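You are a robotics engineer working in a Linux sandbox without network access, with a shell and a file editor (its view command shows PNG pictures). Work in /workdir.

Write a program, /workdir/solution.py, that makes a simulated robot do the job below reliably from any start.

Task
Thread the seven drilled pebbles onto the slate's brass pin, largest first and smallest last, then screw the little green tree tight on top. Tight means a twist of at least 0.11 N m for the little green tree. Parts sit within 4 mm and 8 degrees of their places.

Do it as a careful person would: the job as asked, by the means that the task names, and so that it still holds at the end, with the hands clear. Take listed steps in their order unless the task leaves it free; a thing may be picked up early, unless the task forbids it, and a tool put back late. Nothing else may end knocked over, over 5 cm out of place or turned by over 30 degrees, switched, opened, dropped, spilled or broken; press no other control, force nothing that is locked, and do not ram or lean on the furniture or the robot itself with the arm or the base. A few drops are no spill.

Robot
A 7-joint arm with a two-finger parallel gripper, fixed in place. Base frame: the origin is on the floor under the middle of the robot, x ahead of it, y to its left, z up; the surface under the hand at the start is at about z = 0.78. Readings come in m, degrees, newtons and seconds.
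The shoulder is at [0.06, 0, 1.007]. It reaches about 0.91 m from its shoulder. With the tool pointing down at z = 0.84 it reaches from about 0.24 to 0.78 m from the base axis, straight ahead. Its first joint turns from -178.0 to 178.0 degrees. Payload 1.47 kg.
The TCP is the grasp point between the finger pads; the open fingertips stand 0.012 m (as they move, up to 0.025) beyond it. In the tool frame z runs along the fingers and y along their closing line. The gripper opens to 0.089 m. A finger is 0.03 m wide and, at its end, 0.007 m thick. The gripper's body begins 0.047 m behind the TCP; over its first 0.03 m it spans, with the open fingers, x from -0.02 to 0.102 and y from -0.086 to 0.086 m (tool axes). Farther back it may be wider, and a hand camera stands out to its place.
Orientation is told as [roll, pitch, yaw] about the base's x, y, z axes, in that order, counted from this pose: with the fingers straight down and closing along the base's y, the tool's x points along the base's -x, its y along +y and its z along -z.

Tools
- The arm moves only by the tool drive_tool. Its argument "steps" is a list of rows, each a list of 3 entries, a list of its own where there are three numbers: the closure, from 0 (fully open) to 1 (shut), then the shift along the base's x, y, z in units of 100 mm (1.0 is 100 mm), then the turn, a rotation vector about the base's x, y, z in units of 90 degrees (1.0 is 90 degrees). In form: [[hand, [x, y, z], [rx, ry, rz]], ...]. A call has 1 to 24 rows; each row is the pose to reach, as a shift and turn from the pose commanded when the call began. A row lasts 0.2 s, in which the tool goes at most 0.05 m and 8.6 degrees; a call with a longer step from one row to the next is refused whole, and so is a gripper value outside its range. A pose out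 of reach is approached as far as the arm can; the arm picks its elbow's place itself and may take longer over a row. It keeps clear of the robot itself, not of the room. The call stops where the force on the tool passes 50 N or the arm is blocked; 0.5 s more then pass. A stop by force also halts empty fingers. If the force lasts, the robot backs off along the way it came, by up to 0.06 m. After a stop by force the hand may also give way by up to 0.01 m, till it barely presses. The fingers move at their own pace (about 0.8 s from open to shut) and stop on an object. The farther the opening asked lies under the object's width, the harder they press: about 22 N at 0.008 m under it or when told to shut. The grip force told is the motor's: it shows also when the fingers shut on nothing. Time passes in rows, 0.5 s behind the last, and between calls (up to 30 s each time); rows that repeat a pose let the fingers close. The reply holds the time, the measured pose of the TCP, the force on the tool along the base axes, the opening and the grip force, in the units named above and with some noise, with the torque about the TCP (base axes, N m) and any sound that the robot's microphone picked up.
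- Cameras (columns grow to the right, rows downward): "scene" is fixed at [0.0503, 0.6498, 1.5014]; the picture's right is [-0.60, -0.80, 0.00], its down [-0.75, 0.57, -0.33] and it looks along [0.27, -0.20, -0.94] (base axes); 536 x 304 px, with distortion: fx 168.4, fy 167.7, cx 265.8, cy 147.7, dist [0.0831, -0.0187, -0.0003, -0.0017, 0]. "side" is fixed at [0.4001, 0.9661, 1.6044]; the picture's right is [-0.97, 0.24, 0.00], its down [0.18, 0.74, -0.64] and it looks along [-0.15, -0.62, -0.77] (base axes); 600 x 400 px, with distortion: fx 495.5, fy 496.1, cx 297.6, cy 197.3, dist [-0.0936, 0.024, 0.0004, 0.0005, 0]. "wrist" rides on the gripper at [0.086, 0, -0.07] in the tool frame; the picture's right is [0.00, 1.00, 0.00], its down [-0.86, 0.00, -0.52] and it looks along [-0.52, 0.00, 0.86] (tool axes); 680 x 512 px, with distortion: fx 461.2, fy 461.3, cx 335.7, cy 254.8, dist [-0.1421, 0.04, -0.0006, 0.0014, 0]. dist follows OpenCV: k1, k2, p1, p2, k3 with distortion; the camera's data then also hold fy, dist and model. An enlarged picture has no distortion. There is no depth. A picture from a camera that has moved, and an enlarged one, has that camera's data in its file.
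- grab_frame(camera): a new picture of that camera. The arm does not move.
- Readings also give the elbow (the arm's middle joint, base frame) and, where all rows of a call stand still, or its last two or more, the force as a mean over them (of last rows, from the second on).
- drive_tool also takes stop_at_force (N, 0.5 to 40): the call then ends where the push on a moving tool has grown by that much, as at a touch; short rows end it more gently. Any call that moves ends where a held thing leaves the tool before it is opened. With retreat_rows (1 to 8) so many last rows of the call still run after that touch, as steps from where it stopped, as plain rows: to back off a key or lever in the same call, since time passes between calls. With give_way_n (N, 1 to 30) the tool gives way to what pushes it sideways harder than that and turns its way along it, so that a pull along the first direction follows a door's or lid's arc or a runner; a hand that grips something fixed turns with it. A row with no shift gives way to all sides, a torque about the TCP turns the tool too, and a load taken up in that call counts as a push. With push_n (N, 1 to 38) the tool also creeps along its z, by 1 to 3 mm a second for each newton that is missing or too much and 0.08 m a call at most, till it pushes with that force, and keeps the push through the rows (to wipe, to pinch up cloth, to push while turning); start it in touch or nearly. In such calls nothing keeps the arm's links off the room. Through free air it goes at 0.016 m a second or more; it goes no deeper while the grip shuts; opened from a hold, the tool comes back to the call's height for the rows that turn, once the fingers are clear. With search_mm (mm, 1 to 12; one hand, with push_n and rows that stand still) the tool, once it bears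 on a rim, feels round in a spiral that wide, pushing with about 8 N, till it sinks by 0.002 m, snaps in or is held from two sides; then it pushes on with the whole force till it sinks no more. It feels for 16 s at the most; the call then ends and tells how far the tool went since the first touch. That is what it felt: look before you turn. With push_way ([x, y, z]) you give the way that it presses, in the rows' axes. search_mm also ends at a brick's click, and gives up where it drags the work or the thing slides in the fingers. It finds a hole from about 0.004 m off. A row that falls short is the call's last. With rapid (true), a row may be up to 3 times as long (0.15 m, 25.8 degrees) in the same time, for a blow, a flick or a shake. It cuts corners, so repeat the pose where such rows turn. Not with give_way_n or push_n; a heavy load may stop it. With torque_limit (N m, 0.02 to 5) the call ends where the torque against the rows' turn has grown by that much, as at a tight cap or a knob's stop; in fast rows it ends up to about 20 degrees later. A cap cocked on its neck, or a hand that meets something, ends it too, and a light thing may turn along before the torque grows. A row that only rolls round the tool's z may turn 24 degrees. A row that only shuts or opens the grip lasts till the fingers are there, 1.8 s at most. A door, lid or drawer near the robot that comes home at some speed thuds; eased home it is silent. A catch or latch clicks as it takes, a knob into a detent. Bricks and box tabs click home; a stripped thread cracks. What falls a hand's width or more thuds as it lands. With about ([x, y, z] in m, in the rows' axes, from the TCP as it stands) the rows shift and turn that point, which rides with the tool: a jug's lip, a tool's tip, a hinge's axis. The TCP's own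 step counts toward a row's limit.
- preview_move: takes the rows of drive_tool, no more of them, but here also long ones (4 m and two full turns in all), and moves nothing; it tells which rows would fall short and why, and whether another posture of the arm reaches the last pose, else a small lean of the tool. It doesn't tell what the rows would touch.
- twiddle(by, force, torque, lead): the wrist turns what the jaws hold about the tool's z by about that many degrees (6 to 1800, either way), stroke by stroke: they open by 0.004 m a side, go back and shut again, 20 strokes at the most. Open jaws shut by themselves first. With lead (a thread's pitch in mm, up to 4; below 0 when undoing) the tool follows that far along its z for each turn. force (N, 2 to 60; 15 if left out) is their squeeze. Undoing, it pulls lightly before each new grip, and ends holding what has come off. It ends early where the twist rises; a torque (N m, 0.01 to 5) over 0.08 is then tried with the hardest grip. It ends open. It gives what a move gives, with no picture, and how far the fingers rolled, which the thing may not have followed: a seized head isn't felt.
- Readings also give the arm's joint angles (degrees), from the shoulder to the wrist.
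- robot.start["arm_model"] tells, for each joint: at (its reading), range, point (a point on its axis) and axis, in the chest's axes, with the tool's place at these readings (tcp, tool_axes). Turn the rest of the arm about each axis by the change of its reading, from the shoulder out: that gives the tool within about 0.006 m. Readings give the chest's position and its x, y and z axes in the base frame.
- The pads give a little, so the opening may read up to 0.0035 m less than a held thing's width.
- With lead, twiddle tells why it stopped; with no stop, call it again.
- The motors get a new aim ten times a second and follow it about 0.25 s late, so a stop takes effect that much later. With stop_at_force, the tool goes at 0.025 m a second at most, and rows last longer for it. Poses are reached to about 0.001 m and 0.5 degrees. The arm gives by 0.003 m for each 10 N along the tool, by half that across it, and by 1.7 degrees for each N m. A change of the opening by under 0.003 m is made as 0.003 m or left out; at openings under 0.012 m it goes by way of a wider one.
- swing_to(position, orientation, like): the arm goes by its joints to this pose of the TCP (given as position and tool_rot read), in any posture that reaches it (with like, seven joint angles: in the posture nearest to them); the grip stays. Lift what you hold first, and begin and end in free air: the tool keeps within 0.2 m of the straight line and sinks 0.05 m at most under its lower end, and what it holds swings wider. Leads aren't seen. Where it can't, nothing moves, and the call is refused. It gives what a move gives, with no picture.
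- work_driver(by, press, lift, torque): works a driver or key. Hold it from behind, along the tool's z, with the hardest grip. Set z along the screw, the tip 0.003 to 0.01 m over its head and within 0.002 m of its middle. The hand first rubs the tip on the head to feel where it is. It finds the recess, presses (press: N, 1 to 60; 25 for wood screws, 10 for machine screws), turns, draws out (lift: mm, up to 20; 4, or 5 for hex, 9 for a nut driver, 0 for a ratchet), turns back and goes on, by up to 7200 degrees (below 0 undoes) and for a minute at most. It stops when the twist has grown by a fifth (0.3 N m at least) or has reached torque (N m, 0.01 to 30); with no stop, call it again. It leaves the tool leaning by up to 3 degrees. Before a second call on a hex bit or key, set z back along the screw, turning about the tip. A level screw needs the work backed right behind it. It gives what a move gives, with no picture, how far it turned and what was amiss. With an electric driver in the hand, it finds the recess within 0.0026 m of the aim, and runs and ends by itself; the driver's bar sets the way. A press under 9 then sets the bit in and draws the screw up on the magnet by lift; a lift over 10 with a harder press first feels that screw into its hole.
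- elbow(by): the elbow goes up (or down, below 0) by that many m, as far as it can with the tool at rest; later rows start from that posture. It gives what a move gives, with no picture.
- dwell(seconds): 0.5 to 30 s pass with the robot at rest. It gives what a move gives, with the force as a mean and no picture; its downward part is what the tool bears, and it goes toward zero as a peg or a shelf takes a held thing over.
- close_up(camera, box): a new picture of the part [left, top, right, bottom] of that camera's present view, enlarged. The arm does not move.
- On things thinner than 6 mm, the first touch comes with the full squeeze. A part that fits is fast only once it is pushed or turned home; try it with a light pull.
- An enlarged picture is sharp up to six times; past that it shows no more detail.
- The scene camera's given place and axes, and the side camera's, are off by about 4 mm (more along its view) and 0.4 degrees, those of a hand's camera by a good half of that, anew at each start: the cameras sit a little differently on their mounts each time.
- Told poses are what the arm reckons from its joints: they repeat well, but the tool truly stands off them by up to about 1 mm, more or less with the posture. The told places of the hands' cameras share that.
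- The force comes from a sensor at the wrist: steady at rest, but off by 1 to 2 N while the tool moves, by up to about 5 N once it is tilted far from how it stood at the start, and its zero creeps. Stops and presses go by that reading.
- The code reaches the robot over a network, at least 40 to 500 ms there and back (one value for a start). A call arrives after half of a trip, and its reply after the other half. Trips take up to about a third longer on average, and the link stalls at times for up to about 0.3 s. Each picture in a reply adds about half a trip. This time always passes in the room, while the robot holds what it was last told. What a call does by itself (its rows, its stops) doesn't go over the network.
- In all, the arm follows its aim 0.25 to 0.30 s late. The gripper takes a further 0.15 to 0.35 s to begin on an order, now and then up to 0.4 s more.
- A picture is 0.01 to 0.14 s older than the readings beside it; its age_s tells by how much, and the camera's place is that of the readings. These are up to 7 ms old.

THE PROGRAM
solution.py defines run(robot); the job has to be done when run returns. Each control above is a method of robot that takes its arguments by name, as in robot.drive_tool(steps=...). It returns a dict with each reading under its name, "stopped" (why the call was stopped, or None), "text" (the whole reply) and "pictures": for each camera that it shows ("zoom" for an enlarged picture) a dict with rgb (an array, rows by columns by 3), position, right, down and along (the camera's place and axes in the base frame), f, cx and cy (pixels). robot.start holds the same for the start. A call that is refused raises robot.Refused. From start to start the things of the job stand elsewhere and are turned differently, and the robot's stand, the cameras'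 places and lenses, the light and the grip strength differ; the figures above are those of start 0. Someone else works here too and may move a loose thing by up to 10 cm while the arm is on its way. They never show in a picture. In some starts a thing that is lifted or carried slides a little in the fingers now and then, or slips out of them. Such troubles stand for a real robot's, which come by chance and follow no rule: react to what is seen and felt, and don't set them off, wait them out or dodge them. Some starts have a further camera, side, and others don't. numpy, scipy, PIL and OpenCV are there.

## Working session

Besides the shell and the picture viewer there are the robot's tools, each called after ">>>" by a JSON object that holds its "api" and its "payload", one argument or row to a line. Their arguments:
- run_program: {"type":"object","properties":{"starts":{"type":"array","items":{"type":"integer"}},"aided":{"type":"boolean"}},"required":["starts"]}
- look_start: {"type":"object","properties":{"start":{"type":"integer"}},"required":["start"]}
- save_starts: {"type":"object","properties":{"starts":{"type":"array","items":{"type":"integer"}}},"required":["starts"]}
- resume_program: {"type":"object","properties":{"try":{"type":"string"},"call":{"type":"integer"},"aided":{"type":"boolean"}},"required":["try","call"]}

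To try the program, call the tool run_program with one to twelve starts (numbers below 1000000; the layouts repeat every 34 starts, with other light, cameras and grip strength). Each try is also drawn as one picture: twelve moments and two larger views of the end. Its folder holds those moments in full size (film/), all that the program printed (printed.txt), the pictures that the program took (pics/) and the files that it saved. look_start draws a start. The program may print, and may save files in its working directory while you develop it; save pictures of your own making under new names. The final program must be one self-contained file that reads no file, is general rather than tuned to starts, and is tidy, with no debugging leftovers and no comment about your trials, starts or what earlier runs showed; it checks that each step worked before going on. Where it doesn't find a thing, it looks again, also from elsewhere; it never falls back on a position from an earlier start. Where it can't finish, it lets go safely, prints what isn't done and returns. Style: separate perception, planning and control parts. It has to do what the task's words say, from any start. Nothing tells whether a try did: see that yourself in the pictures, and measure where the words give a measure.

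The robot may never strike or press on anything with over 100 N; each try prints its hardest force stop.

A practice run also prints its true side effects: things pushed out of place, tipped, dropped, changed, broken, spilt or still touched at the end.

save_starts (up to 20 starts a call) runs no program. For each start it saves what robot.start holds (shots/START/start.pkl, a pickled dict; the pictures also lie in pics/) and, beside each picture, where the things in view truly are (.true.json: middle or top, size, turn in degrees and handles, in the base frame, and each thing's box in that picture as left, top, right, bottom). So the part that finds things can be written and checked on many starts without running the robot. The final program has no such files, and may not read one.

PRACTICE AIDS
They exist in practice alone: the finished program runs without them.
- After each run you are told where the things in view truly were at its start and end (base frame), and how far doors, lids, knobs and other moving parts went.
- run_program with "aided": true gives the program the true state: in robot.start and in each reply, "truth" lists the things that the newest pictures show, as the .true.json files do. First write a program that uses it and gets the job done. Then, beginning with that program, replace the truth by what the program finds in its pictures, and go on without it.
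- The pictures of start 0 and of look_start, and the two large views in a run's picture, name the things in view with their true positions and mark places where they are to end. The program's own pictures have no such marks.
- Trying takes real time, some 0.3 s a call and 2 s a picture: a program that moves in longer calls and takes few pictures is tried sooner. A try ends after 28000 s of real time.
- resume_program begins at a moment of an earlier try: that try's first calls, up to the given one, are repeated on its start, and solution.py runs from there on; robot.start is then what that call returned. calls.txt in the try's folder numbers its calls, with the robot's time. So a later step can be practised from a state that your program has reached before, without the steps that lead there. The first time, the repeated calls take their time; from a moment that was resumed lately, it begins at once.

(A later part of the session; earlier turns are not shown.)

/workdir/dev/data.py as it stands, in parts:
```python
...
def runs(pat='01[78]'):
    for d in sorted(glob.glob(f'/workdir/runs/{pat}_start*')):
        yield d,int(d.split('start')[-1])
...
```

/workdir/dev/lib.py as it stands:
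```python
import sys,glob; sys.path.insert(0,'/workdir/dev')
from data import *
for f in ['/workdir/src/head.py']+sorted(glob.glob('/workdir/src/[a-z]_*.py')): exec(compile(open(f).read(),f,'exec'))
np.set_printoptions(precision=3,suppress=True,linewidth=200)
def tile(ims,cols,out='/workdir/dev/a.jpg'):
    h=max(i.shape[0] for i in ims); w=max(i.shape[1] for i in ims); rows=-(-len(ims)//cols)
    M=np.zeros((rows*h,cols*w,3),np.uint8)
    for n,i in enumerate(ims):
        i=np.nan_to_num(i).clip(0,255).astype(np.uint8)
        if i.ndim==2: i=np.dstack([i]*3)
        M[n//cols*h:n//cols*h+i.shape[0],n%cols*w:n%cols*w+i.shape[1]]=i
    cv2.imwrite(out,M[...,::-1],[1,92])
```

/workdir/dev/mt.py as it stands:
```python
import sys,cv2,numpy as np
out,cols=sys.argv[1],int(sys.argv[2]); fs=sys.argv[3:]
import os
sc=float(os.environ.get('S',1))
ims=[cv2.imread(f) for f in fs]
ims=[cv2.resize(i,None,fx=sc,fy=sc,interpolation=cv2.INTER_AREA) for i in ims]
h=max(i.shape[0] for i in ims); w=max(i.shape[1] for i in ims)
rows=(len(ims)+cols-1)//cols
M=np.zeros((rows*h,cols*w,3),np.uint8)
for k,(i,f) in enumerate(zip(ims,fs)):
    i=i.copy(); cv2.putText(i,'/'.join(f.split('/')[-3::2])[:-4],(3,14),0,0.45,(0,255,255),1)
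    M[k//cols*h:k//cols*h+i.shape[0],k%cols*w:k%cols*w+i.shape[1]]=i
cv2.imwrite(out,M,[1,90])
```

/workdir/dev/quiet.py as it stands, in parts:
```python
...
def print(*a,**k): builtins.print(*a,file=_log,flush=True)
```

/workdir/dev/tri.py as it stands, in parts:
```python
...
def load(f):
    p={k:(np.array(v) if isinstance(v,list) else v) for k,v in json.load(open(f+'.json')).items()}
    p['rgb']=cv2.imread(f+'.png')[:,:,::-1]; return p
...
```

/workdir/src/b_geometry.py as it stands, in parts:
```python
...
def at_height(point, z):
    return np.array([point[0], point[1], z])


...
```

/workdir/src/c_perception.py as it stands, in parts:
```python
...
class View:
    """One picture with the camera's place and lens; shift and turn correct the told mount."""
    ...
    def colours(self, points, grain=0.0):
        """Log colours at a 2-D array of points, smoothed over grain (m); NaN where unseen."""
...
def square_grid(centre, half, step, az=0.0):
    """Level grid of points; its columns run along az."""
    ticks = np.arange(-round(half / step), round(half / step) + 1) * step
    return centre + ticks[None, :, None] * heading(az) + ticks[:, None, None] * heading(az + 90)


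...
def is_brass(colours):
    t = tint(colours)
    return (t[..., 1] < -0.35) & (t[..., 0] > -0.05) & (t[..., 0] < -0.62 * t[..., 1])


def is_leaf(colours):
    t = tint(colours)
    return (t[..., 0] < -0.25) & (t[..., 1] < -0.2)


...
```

View /workdir/dev/a.jpg

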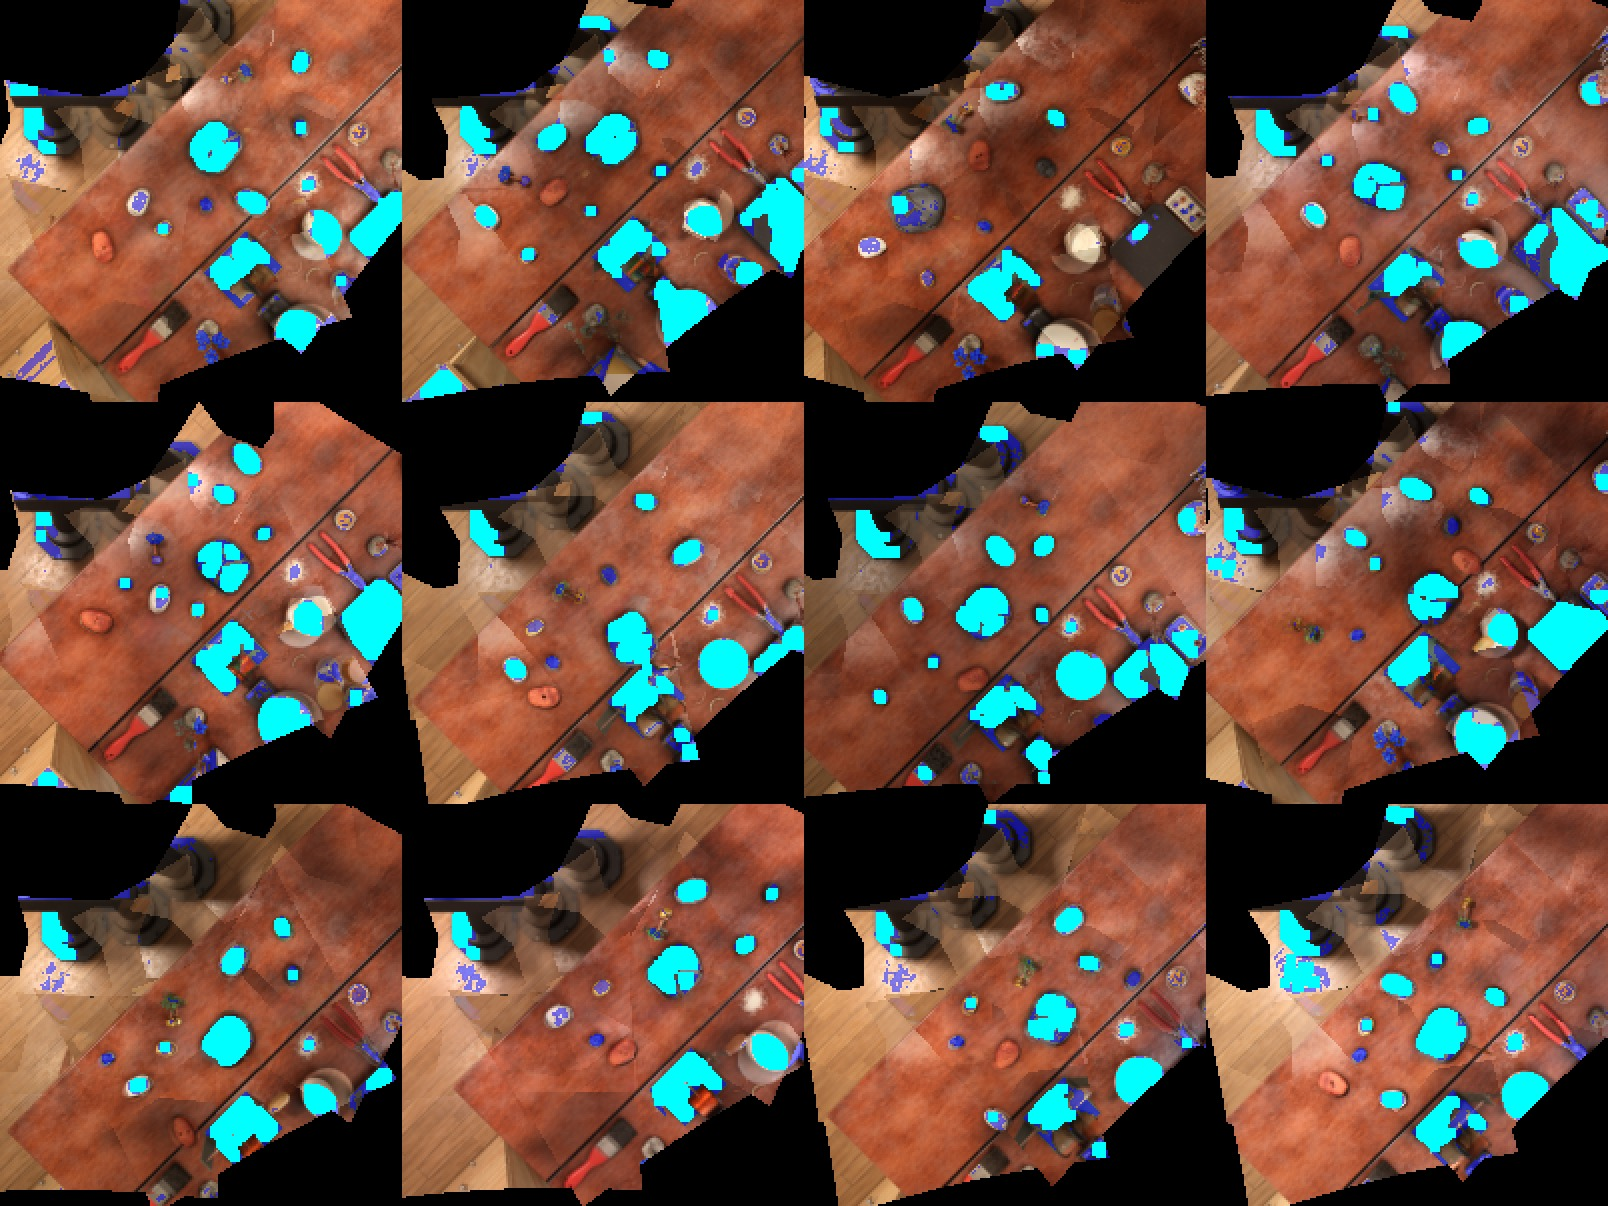

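```bash
cd /workdir; cat dev/run2.py | head -60; for d in runs/00[4-9]_start0 runs/01[0-6]_start0; do echo $d $(wc -l < $d/printed.txt) $(ls $d/pics | grep -c png); done; sed -n 1,200p runs/007_start0/printed.txt | cut -c1-190 | head -50
```

```text
def run(robot):
    a=Arm(robot)
    pin=np.array([0.3418,0.5352,0.9345]); TH=36; level=0.8745
    todo=['black','yellow','blue']
    side=robot.grab_frame(camera='side')['pictures']['side']; a.move(g=0.3,hold=1)
    def true(k,cam):
        return [t for t in robot.grab_frame(camera=cam)['truth'] if t['name'].startswith(k+' drilled')][0]
    for attempt in range(14):
        if not todo: break
        k=todo[0]
        a.move([*a.p[:2],0.99])
        for cam in ('side','wrist'):
            t=true(k,cam); c=np.array(t['centre']); L,W,H=t['size']; print(t)
            rad=np.degrees(np.arctan2(c[1],c[0]-.06)); az=rad+(t['yaw']-rad+90)%180-90
            R=tilted(az,TH); h=np.array([np.cos(np.radians(az)),np.sin(np.radians(az)),0]); th=np.radians(TH)
            corner=R@np.array([-0.015,0,tip(W)-0.0005])
            G=np.array([c[0],c[1],0.7815])-0.003*h-corner
            if cam=='side': a.move([c[0],c[1],0.99],(az,TH),g=0)
            a.move(G+[0,0,0.04],(az,TH),hold=1)
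        a.move(G,g=max(0,1-(W+0.02)/0.089),hold=1)
        a.move(g=1,hold=2,tag='grip')
        robot.grab_frame(camera='wrist')
        if a.move(G+[0,0,0.2])['stopped']: continue
        R=tilted(60,TH)
        P=np.r_[pin[:2]-0.003*np.array([.5,.87]),G[2]-0.78+pin[2]+0.006]
        if a.move(P+[0,0,0.02],(60,TH))['stopped']: continue
        a.move(P,hold=2)
        t=true(k,'wrist'); print(t)
        P[:2]+=pin[:2]-t['centre'][:2]; F0=np.array(a.last['wrist_force'])
        a.move(P,hold=1); a.zoom('wrist',pin+[0,0,H+0.006],60)
        for dz in (0.009,0.013,0.017,0.022,0.026):
            for rep in range(3):
                o=a.move(P-[0,0,dz],step=0.002,stop_at_force=4,hold=2,tag='thread')
                F=np.array(o['wrist_force'])-F0
                if np.hypot(*F[:2])>0.8: P[:2]+=F[:2]/np.hypot(*F[:2])*0.0006
                if not o['stopped']: break
            if o['stopped']: break
            if o['position'][2]<G[2]+level-0.78+0.006: break
        o=a.move([P[0],P[1],G[2]+level-0.78-0.006],step=0.005,stop_at_force=4,tag='lower')
        print('level',o['position'][2]-G[2]+0.78)
        if o['position'][2]-G[2]+0.78>level+0.012: return
        level+=H
        a.move(g=max(0,1-(W+0.016)/0.089),hold=1,tag='open')
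        a.move([*a.p[:2],0.99]); todo.pop(0); print(true(k,'wrist'))
    a.zoom('side',pin-[0,0,0.05],60,side)
    a.move(pin+[0,0,0.03],(57,0),hold=1)
    a.zoom('wrist',pin,120)
runs/004_start0 27 18
runs/005_start0 24 24
runs/006_start0 20 4
runs/007_start0 30 9
runs/008_start0 12 8
runs/009_start0 29 9
runs/010_start0 28 5
runs/011_start0 130 27
runs/012_start0 93 30
runs/013_start0 80 28
runs/014_start0 15 13
runs/015_start0 131 15
runs/016_start0 59 15
move t 1.0 [0.4279, 0.2211, 0.9896] [-0.1, 0.1, 0.0] F [-0.4, 0.0, 0.0] M [0.0, -0.06, 0.01] op 0.0887 0.0 q [46.2, -8.7, -14.4, 122.3, -2.4, 66.3, -147.1]   []
move t 6.6 [0.4372, 0.3001, 0.9903] [0.1, 29.0, -173.3] F [0.0, -0.2, -0.1] M [0.03, 0.0, 0.02] op 0.0887 0.1 q [22.7, -13.7, 20.0, 135.7, -21.4, 35.4, 51.6]   []
move t 8.4 [0.4395, 0.3198, 0.9909] [-0.4, 36.3, 142.8] F [-0.1, 0.2, 0.0] M [-0.01, -0.01, 0.0] op 0.0887 0.0 q [20.5, 4.8, 35.8, 113.7, -41.9, 70.5, 110.8]   []
move t 10.1 [0.4365, 0.3215, 0.8474] [0.1, 35.8, 143.1] F [0.0, 0.4, -0.1] M [-0.06, 0.0, -0.03] op 0.0887 0.0 q [23.8, 19.2, 32.1, 120.5, -55.8, 60.1, 128.3]   []
grey hole [0.439  0.3195 0.799 ] 0.003934980925738724 centre [0.439 0.32  0.789]
move t 11.9 [0.4363, 0.3219, 0.8075] [0.1, 35.8, 143.1] F [0.2, -0.1, -0.2] M [0.0, 0.0, 0.01] op 0.0719 0.1 q [25.5, 24.4, 30.0, 120.4, -60.6, 58.2, 133.4]   []
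grip t 14.5 [0.4364, 0.322, 0.8076] [0.1, 35.8, 143.1] F [0.2, 0.7, -0.1] M [-0.03, 0.0, -0.01] op 0.0564 21.9 q [25.5, 24.4, 30.0, 120.4, -60.5, 58.2, 133.4]   []
grey hole gripped [0.4392 0.3193 0.799 ] 0.004075914577695387
move t 16.8 [0.4359, 0.322, 1.0073] [0.0, 35.9, 143.1] F [0.4, 0.3, 0.0] M [-0.04, 0.05, -0.04] op 0.0 2.4 q [22.6, 3.7, 34.1, 112.0, -40.1, 72.5, 108.7] STOP stopped in row 5: the held thin
move t 20.0 [0.3387, 0.5315, 0.9882] [0.2, 35.9, -120.0] F [-0.1, -0.4, 0.2] M [0.03, 0.0, 0.02] op 0.0 17.1 q [24.6, 6.2, 37.7, 123.0, -16.1, 16.8, 15.0]   []
move t 21.2 [0.3391, 0.5315, 0.9677] [0.2, 35.9, -120.1] F [-0.4, -0.2, -0.1] M [0.02, -0.05, -0.02] op 0.0 17.6 q [26.2, 8.4, 35.5, 124.1, -21.6, 13.9, 19.4]   []
grey hole over pin [0.3299 0.5375 0.959 ] 0.004472459381657057
move t 22.7 [0.3504, 0.5283, 0.9678] [0.2, 35.9, -120.2] F [-0.3, -0.2, 0.2] M [0.01, -0.04, -0.01] op 0.0 17.9 q [24.9, 9.0, 35.8, 123.6, -20.1, 13.9, 16.9]   []
thread t 24.3 [0.3511, 0.5284, 0.9594] [0.2, 35.9, -120.2] F [0.0, -0.2, 0.1] M [0.0, 0.0, 0.01] op 0.0 17.4 q [25.8, 9.9, 34.6, 123.9, -22.3, 12.8, 18.7]   []
thread t 25.6 [0.3507, 0.5285, 0.9563] [0.2, 35.9, -120.1] F [-0.1, -0.2, 0.3] M [0.0, 0.0, 0.01] op 0.0 17.6 q [26.3, 10.3, 34.1, 124.0, -23.2, 12.4, 19.4]   []
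thread t 26.8 [0.3507, 0.5287, 0.9517] [0.2, 35.9, -120.2] F [0.0, -0.4, 0.2] M [0.02, 0.01, 0.03] op 0.0 17.0 q [26.9, 10.8, 33.3, 124.1, -24.4, 11.9, 20.4]   []
thread t 28.5 [0.3509, 0.5291, 0.9489] [0.2, 35.9, -120.2] F [-0.2, -0.1, 1.0] M [0.0, -0.03, -0.01] op 0.0 17.2 q [27.3, 11.2, 32.7, 124.1, -25.4, 11.5, 21.2] STOP stopped in row 5: the for
t: 28.5
position: [0.3509, 0.5291, 0.9489]
tool_rot: [0.2, 35.9, -120.2]
wrist_force: [-0.2, -0.1, 1.0]
moment: [0.0, -0.03, -0.01]
opening: 0.0
grip_force: 17.2
joint angles: [27.3, 11.2, 32.7, 124.1, -25.4, 11.5, 21.2]
elbow: [0.1361, 0.071, 1.286]
joints allow a turn about the tool's z of: [210.0, -220.0]
chest position: [0.0, -0.0001, 1.007]
chest axes: [[1.0, 0.0, 0.0], [0.0, 1.0, 0.0], [0.0, 0.0, 1.0]]
stopped in row 5: the force on the tool changed by as much as was asked; the commanded pose now lies on the row's line, as far along as the tool got
```

```bash
cd /workdir && grep -h -E '^(thread|lower|open|level|grip)' runs/012_start0/printed.txt | sed 's/ q \[[^]]*\]//' | cut -c1-170 | head -40; S=0.6 python3 dev/mt.py dev/a.jpg 4 $(ls runs/014_start0/pics/*zoom.png runs/015_start0/pics/*zoom.png | head -12); cat dev/run4.py | head -40
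```

```text
grip t 15.1 [0.4366, 0.3218, 0.8076] [-0.2, 35.9, 142.8] F [0.1, 0.1, 0.3] M [0.01, 0.0, 0.02] op 0.0564 22.2   []
thread t 24.6 [0.3417, 0.5343, 0.9614] [0.0, 35.8, -120.0] F [-0.1, 0.1, -1.5] M [-0.04, 0.0, -0.01] op 0.0564 22.1 STOP stopped in row 6: the force on the tool changed b
thread t 25.8 [0.3409, 0.5347, 0.9609] [0.0, 35.8, -119.9] F [-0.5, -1.1, -0.3] M [0.0, -0.03, -0.01] op 0.0564 22.0 STOP stopped in row 3: the force on the tool changed 
thread t 27.0 [0.3407, 0.5342, 0.9604] [0.0, 35.8, -119.9] F [-1.0, -1.9, 1.6] M [-0.01, -0.05, -0.03] op 0.0564 21.7   []
thread t 28.6 [0.3407, 0.534, 0.9549] [0.0, 35.8, -120.0] F [-0.5, -0.5, -1.8] M [-0.01, -0.02, -0.01] op 0.0564 21.8   []
thread t 30.2 [0.3408, 0.5337, 0.9512] [0.0, 35.8, -120.0] F [-0.5, -0.4, -1.8] M [-0.03, 0.0, -0.01] op 0.0564 22.0   []
thread t 31.6 [0.3406, 0.5339, 0.949] [0.0, 35.8, -120.0] F [-0.4, -0.1, -1.7] M [0.0, -0.05, -0.03] op 0.0564 21.7 STOP stopped in row 4: the force on the tool changed b
thread t 33.0 [0.3403, 0.5337, 0.9463] [0.0, 35.8, -120.0] F [-0.3, -0.2, -1.6] M [-0.04, 0.0, -0.01] op 0.0564 22.2   []
thread t 34.6 [0.3403, 0.5337, 0.9424] [0.0, 35.8, -120.0] F [-0.3, -0.2, -1.7] M [-0.04, 0.01, 0.0] op 0.0564 21.8   []
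lower t 40.1 [0.3408, 0.5335, 0.8309] [0.1, 35.8, -119.9] F [-0.4, -0.5, -0.1] M [-0.01, -0.04, -0.01] op 0.0564 21.7 STOP stopped in row 24: the force on the tool change
level 0.8034232854056191
open t 41.7 [0.3408, 0.5334, 0.8308] [0.1, 35.8, -119.9] F [0.1, -0.1, 0.3] M [-0.01, 0.02, 0.02] op 0.0719 0.0   []
grip t 53.9 [0.2073, 0.443, 0.8082] [0.0, 35.9, -31.8] F [0.0, 0.2, 0.2] M [0.01, -0.04, 0.01] op 0.0515 21.8   []
thread t 63.5 [0.34, 0.5327, 0.9595] [0.0, 35.9, -119.9] F [-0.1, -0.2, -1.2] M [0.0, -0.01, 0.01] op 0.0515 22.0   []
thread t 65.1 [0.3394, 0.5318, 0.9555] [0.0, 35.9, -119.9] F [-0.5, 0.2, -1.2] M [-0.04, -0.05, -0.04] op 0.0515 21.6   []
thread t 66.7 [0.3398, 0.5319, 0.9518] [0.0, 35.9, -119.9] F [-0.3, 0.0, -1.2] M [-0.03, -0.03, -0.02] op 0.0515 22.0   []
thread t 68.3 [0.3402, 0.5321, 0.9465] [0.0, 35.9, -119.9] F [-0.2, -0.4, -1.3] M [0.02, -0.02, 0.01] op 0.0515 22.1   []
thread t 70.0 [0.3405, 0.5322, 0.9427] [0.0, 35.9, -119.9] F [-0.2, -0.3, -0.9] M [-0.02, 0.0, 0.0] op 0.0515 21.5   []
lower t 74.8 [0.3409, 0.5319, 0.8499] [0.1, 35.9, -119.8] F [-0.2, -0.4, 0.4] M [-0.02, -0.04, -0.02] op 0.0515 21.5 STOP stopped in row 20: the force on the tool changed
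level 0.8217333028220029
open t 75.8 [0.3408, 0.532, 0.85] [0.0, 35.9, -119.8] F [-0.2, -0.1, 0.3] M [-0.01, 0.0, 0.0] op 0.0673 0.0   []
grip t 88.1 [0.053, 0.6337, 0.8085] [-0.3, 36.0, -21.5] F [-0.3, -0.1, 0.0] M [-0.01, -0.05, 0.01] op 0.0465 21.7   []
thread t 98.2 [0.3401, 0.5322, 0.9599] [-0.1, 36.2, -120.2] F [-0.4, -0.3, -0.8] M [0.01, -0.03, -0.02] op 0.0465 21.7   []
thread t 99.9 [0.3403, 0.5326, 0.9563] [-0.1, 36.2, -120.2] F [-0.1, -0.3, -0.7] M [0.0, 0.0, 0.01] op 0.0465 21.8   []
thread t 101.5 [0.3401, 0.5316, 0.9519] [-0.1, 36.2, -120.2] F [0.0, -0.3, -0.9] M [0.01, 0.01, 0.02] op 0.0465 21.8   []
thread t 103.1 [0.34, 0.532, 0.9467] [-0.1, 36.2, -120.2] F [-0.1, -0.5, -1.1] M [0.05, -0.01, 0.02] op 0.0465 22.0   []
thread t 104.7 [0.3405, 0.5321, 0.9431] [-0.1, 36.2, -120.2] F [0.0, -0.6, -0.9] M [0.05, 0.0, 0.03] op 0.0465 22.0   []
lower t 109.0 [0.3404, 0.5325, 0.868] [-0.1, 36.2, -120.2] F [-0.5, -0.7, 0.3] M [0.0, -0.05, -0.02] op 0.0465 21.4 STOP stopped in row 17: the force on the tool changed 
level 0.8393578556558821
open t 110.5 [0.3397, 0.5318, 0.868] [-0.1, 36.2, -120.2] F [-0.3, -0.3, 0.2] M [0.01, -0.02, 0.0] op 0.0632 0.1   []
grip t 120.8 [0.4826, 0.4384, 0.8086] [0.2, 36.0, -78.8] F [-0.3, -0.3, 0.1] M [0.01, -0.01, 0.0] op 0.0415 21.9   []
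thread t 129.1 [0.3378, 0.5293, 0.9604] [0.0, 35.9, -120.1] F [0.0, 0.0, -0.4] M [-0.03, 0.01, 0.0] op 0.0415 20.8   []
thread t 130.8 [0.338, 0.5295, 0.9567] [0.0, 35.9, -120.1] F [0.2, 0.0, -0.8] M [0.0, 0.01, 0.02] op 0.0415 20.8   []
thread t 132.4 [0.3382, 0.5295, 0.9524] [0.0, 35.9, -120.1] F [-0.2, -0.2, -0.1] M [-0.03, 0.02, 0.01] op 0.0415 21.4   []
thread t 134.0 [0.3381, 0.5296, 0.9475] [0.0, 35.9, -120.1] F [-0.1, -0.1, -0.7] M [0.0, 0.0, 0.01] op 0.0415 20.5   []
thread t 135.6 [0.3381, 0.5294, 0.9433] [0.0, 35.9, -120.1] F [-0.3, -0.2, -0.5] M [-0.01, -0.02, 0.0] op 0.0415 20.6   []
lower t 138.8 [0.338, 0.53, 0.8935] [0.1, 36.2, -120.0] F [-0.3, -0.6, 0.1] M [-0.01, -0.01, -0.01] op 0.0415 20.5 STOP stopped in row 13: the force on the tool changed b
level 0.8643555537791014
def hv(az): return np.array([np.cos(np.radians(az)),np.sin(np.radians(az)),0])
def run(robot):
    a=Arm(robot); a.g=0.5
    side=robot.grab_frame(camera='side')['pictures']['side']
    def true(cam='side'):
        return [t for t in robot.grab_frame(camera=cam)['truth'] if 'little' in t['name'] or 'slate' in t['name']]
    c=np.array([0.335,0.29,0.799]); az=-64; up=np.array([0,0,1.])
    u=hv(az)*np.cos(np.radians(10))+up*np.sin(np.radians(10)); nut=c-0.0275*u
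    R=tilted(az,-10); G=nut-R@np.array([-0.009,0,0.0145]); print(G)
    a.move([*a.p[:2],1.0]); a.move([G[0],G[1],1.0],(az,-10))
    a.move(G+[0,0,0.04],hold=1)
    a.move(G,hold=1,step=0.01); a.move(g=1,hold=2,tag='grip')
    loc=rpy2R(a.last['tool_rot']).T@(nut-0.0075*u-a.last['position']); print('loc',loc)
    a.move(G+[0,0,0.2],step=0.02)
    pin=np.array([0.3418,0.5352,0.935])
    a.move([0.30,0.45,1.0],(110,0)); 
    a.move(pin+[0,0,0.03],(110,70),off=loc,hold=2)
    a.move(pin+[0,0,0.004],off=loc,hold=2)
    t=true(); print(t)
    c=np.array([x for x in t if 'little' in x['name']][0]['centre'])
    P=pin+np.r_[pin[:2]-c[:2],0]
    a.move(P+[0,0,0.004],off=loc,hold=2); print(true())
    a.zoom('side',pin+[0,0,0.02],50,side)
    o=a.move(P-[0,0,0.008],off=loc,step=0.001,stop_at_force=3,tag='touch'); print(o['text']); print(true())
    a.zoom('side',pin+[0,0,0.02],50,side)
    for h in (85,60,35,10):
        o=a.move(None,(h,70),off=loc,hold=2,push_n=4,push_way=[0,0,-1],tag='turn'); print(o['text']); a.sync(); print(true())
    a.zoom('side',pin+[0,0,0.02],50,side)
    o=a.move(a.p+[0,0,0.003],step=0.001,stop_at_force=3,hold=2,tag='pull'); print(true())
```

View /workdir/dev/a.jpg

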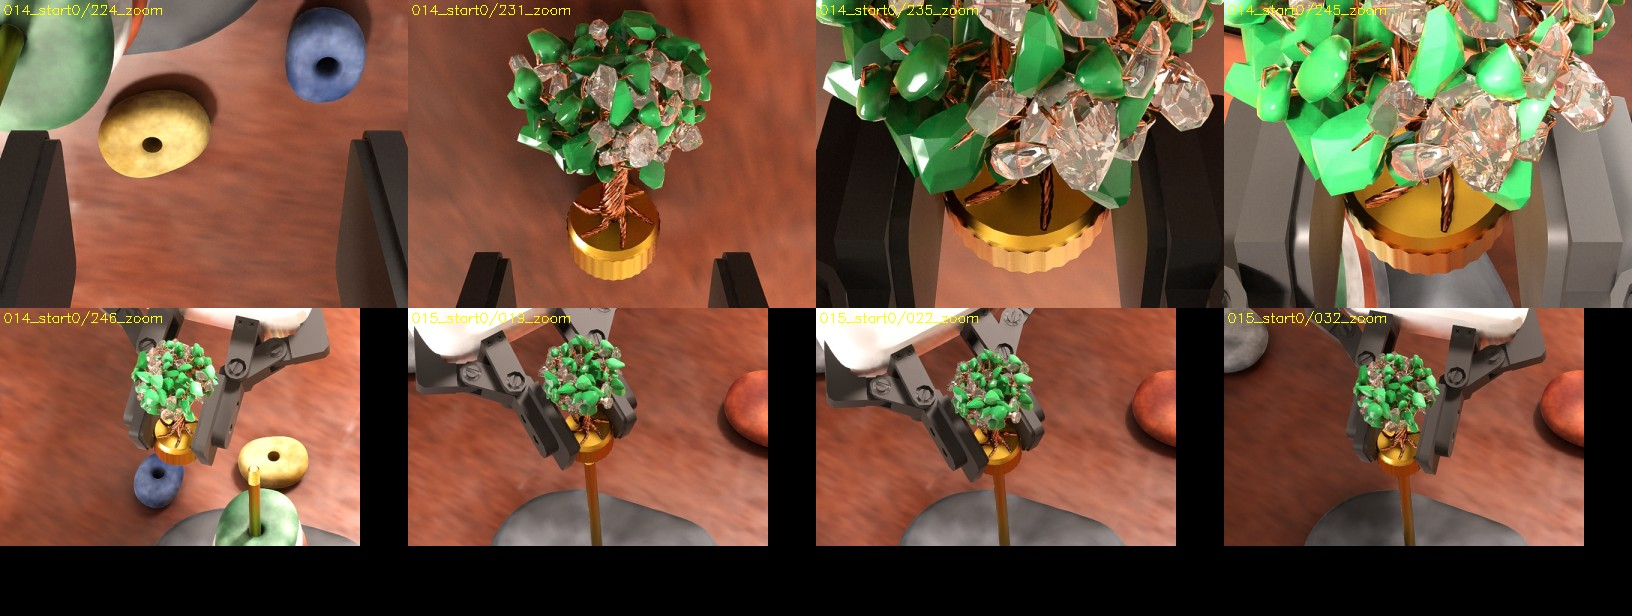

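```bash
cd /workdir && cat > dev/t_tree.py <<'EOF'
exec(open('/workdir/dev/t_survey.py').read().split("if __name__")[0])
ims=[];D=[]
for d,s in runs():
    if not os.path.exists(d+'/data.pkl'): continue
    P=pickle.load(open(d+'/data.pkl','rb'))
    for e in P['data']:
        if e['tag']!='tree': continue
        t=P['truth']['little green tree']; v=View(e['pic']); c=np.array(t['centre'])
        G=square_grid(at_height(c,0.796),0.05,0.00025,t['yaw']+180)
        col=v.colours(G); im=np.exp(col)-8; b=is_brass(col); m=im*0.5; m[b]=[255,255,0]; m[is_leaf(col)]=[0,255,0]
        ims+=[im,m]; D.append((s,e['pic'],t))
tile(ims,6); pickle.dump(D,open('/workdir/dev/trees.pkl','wb')); print(len(D))
EOF
python3 -W ignore dev/t_tree.py
```

```text
9
```

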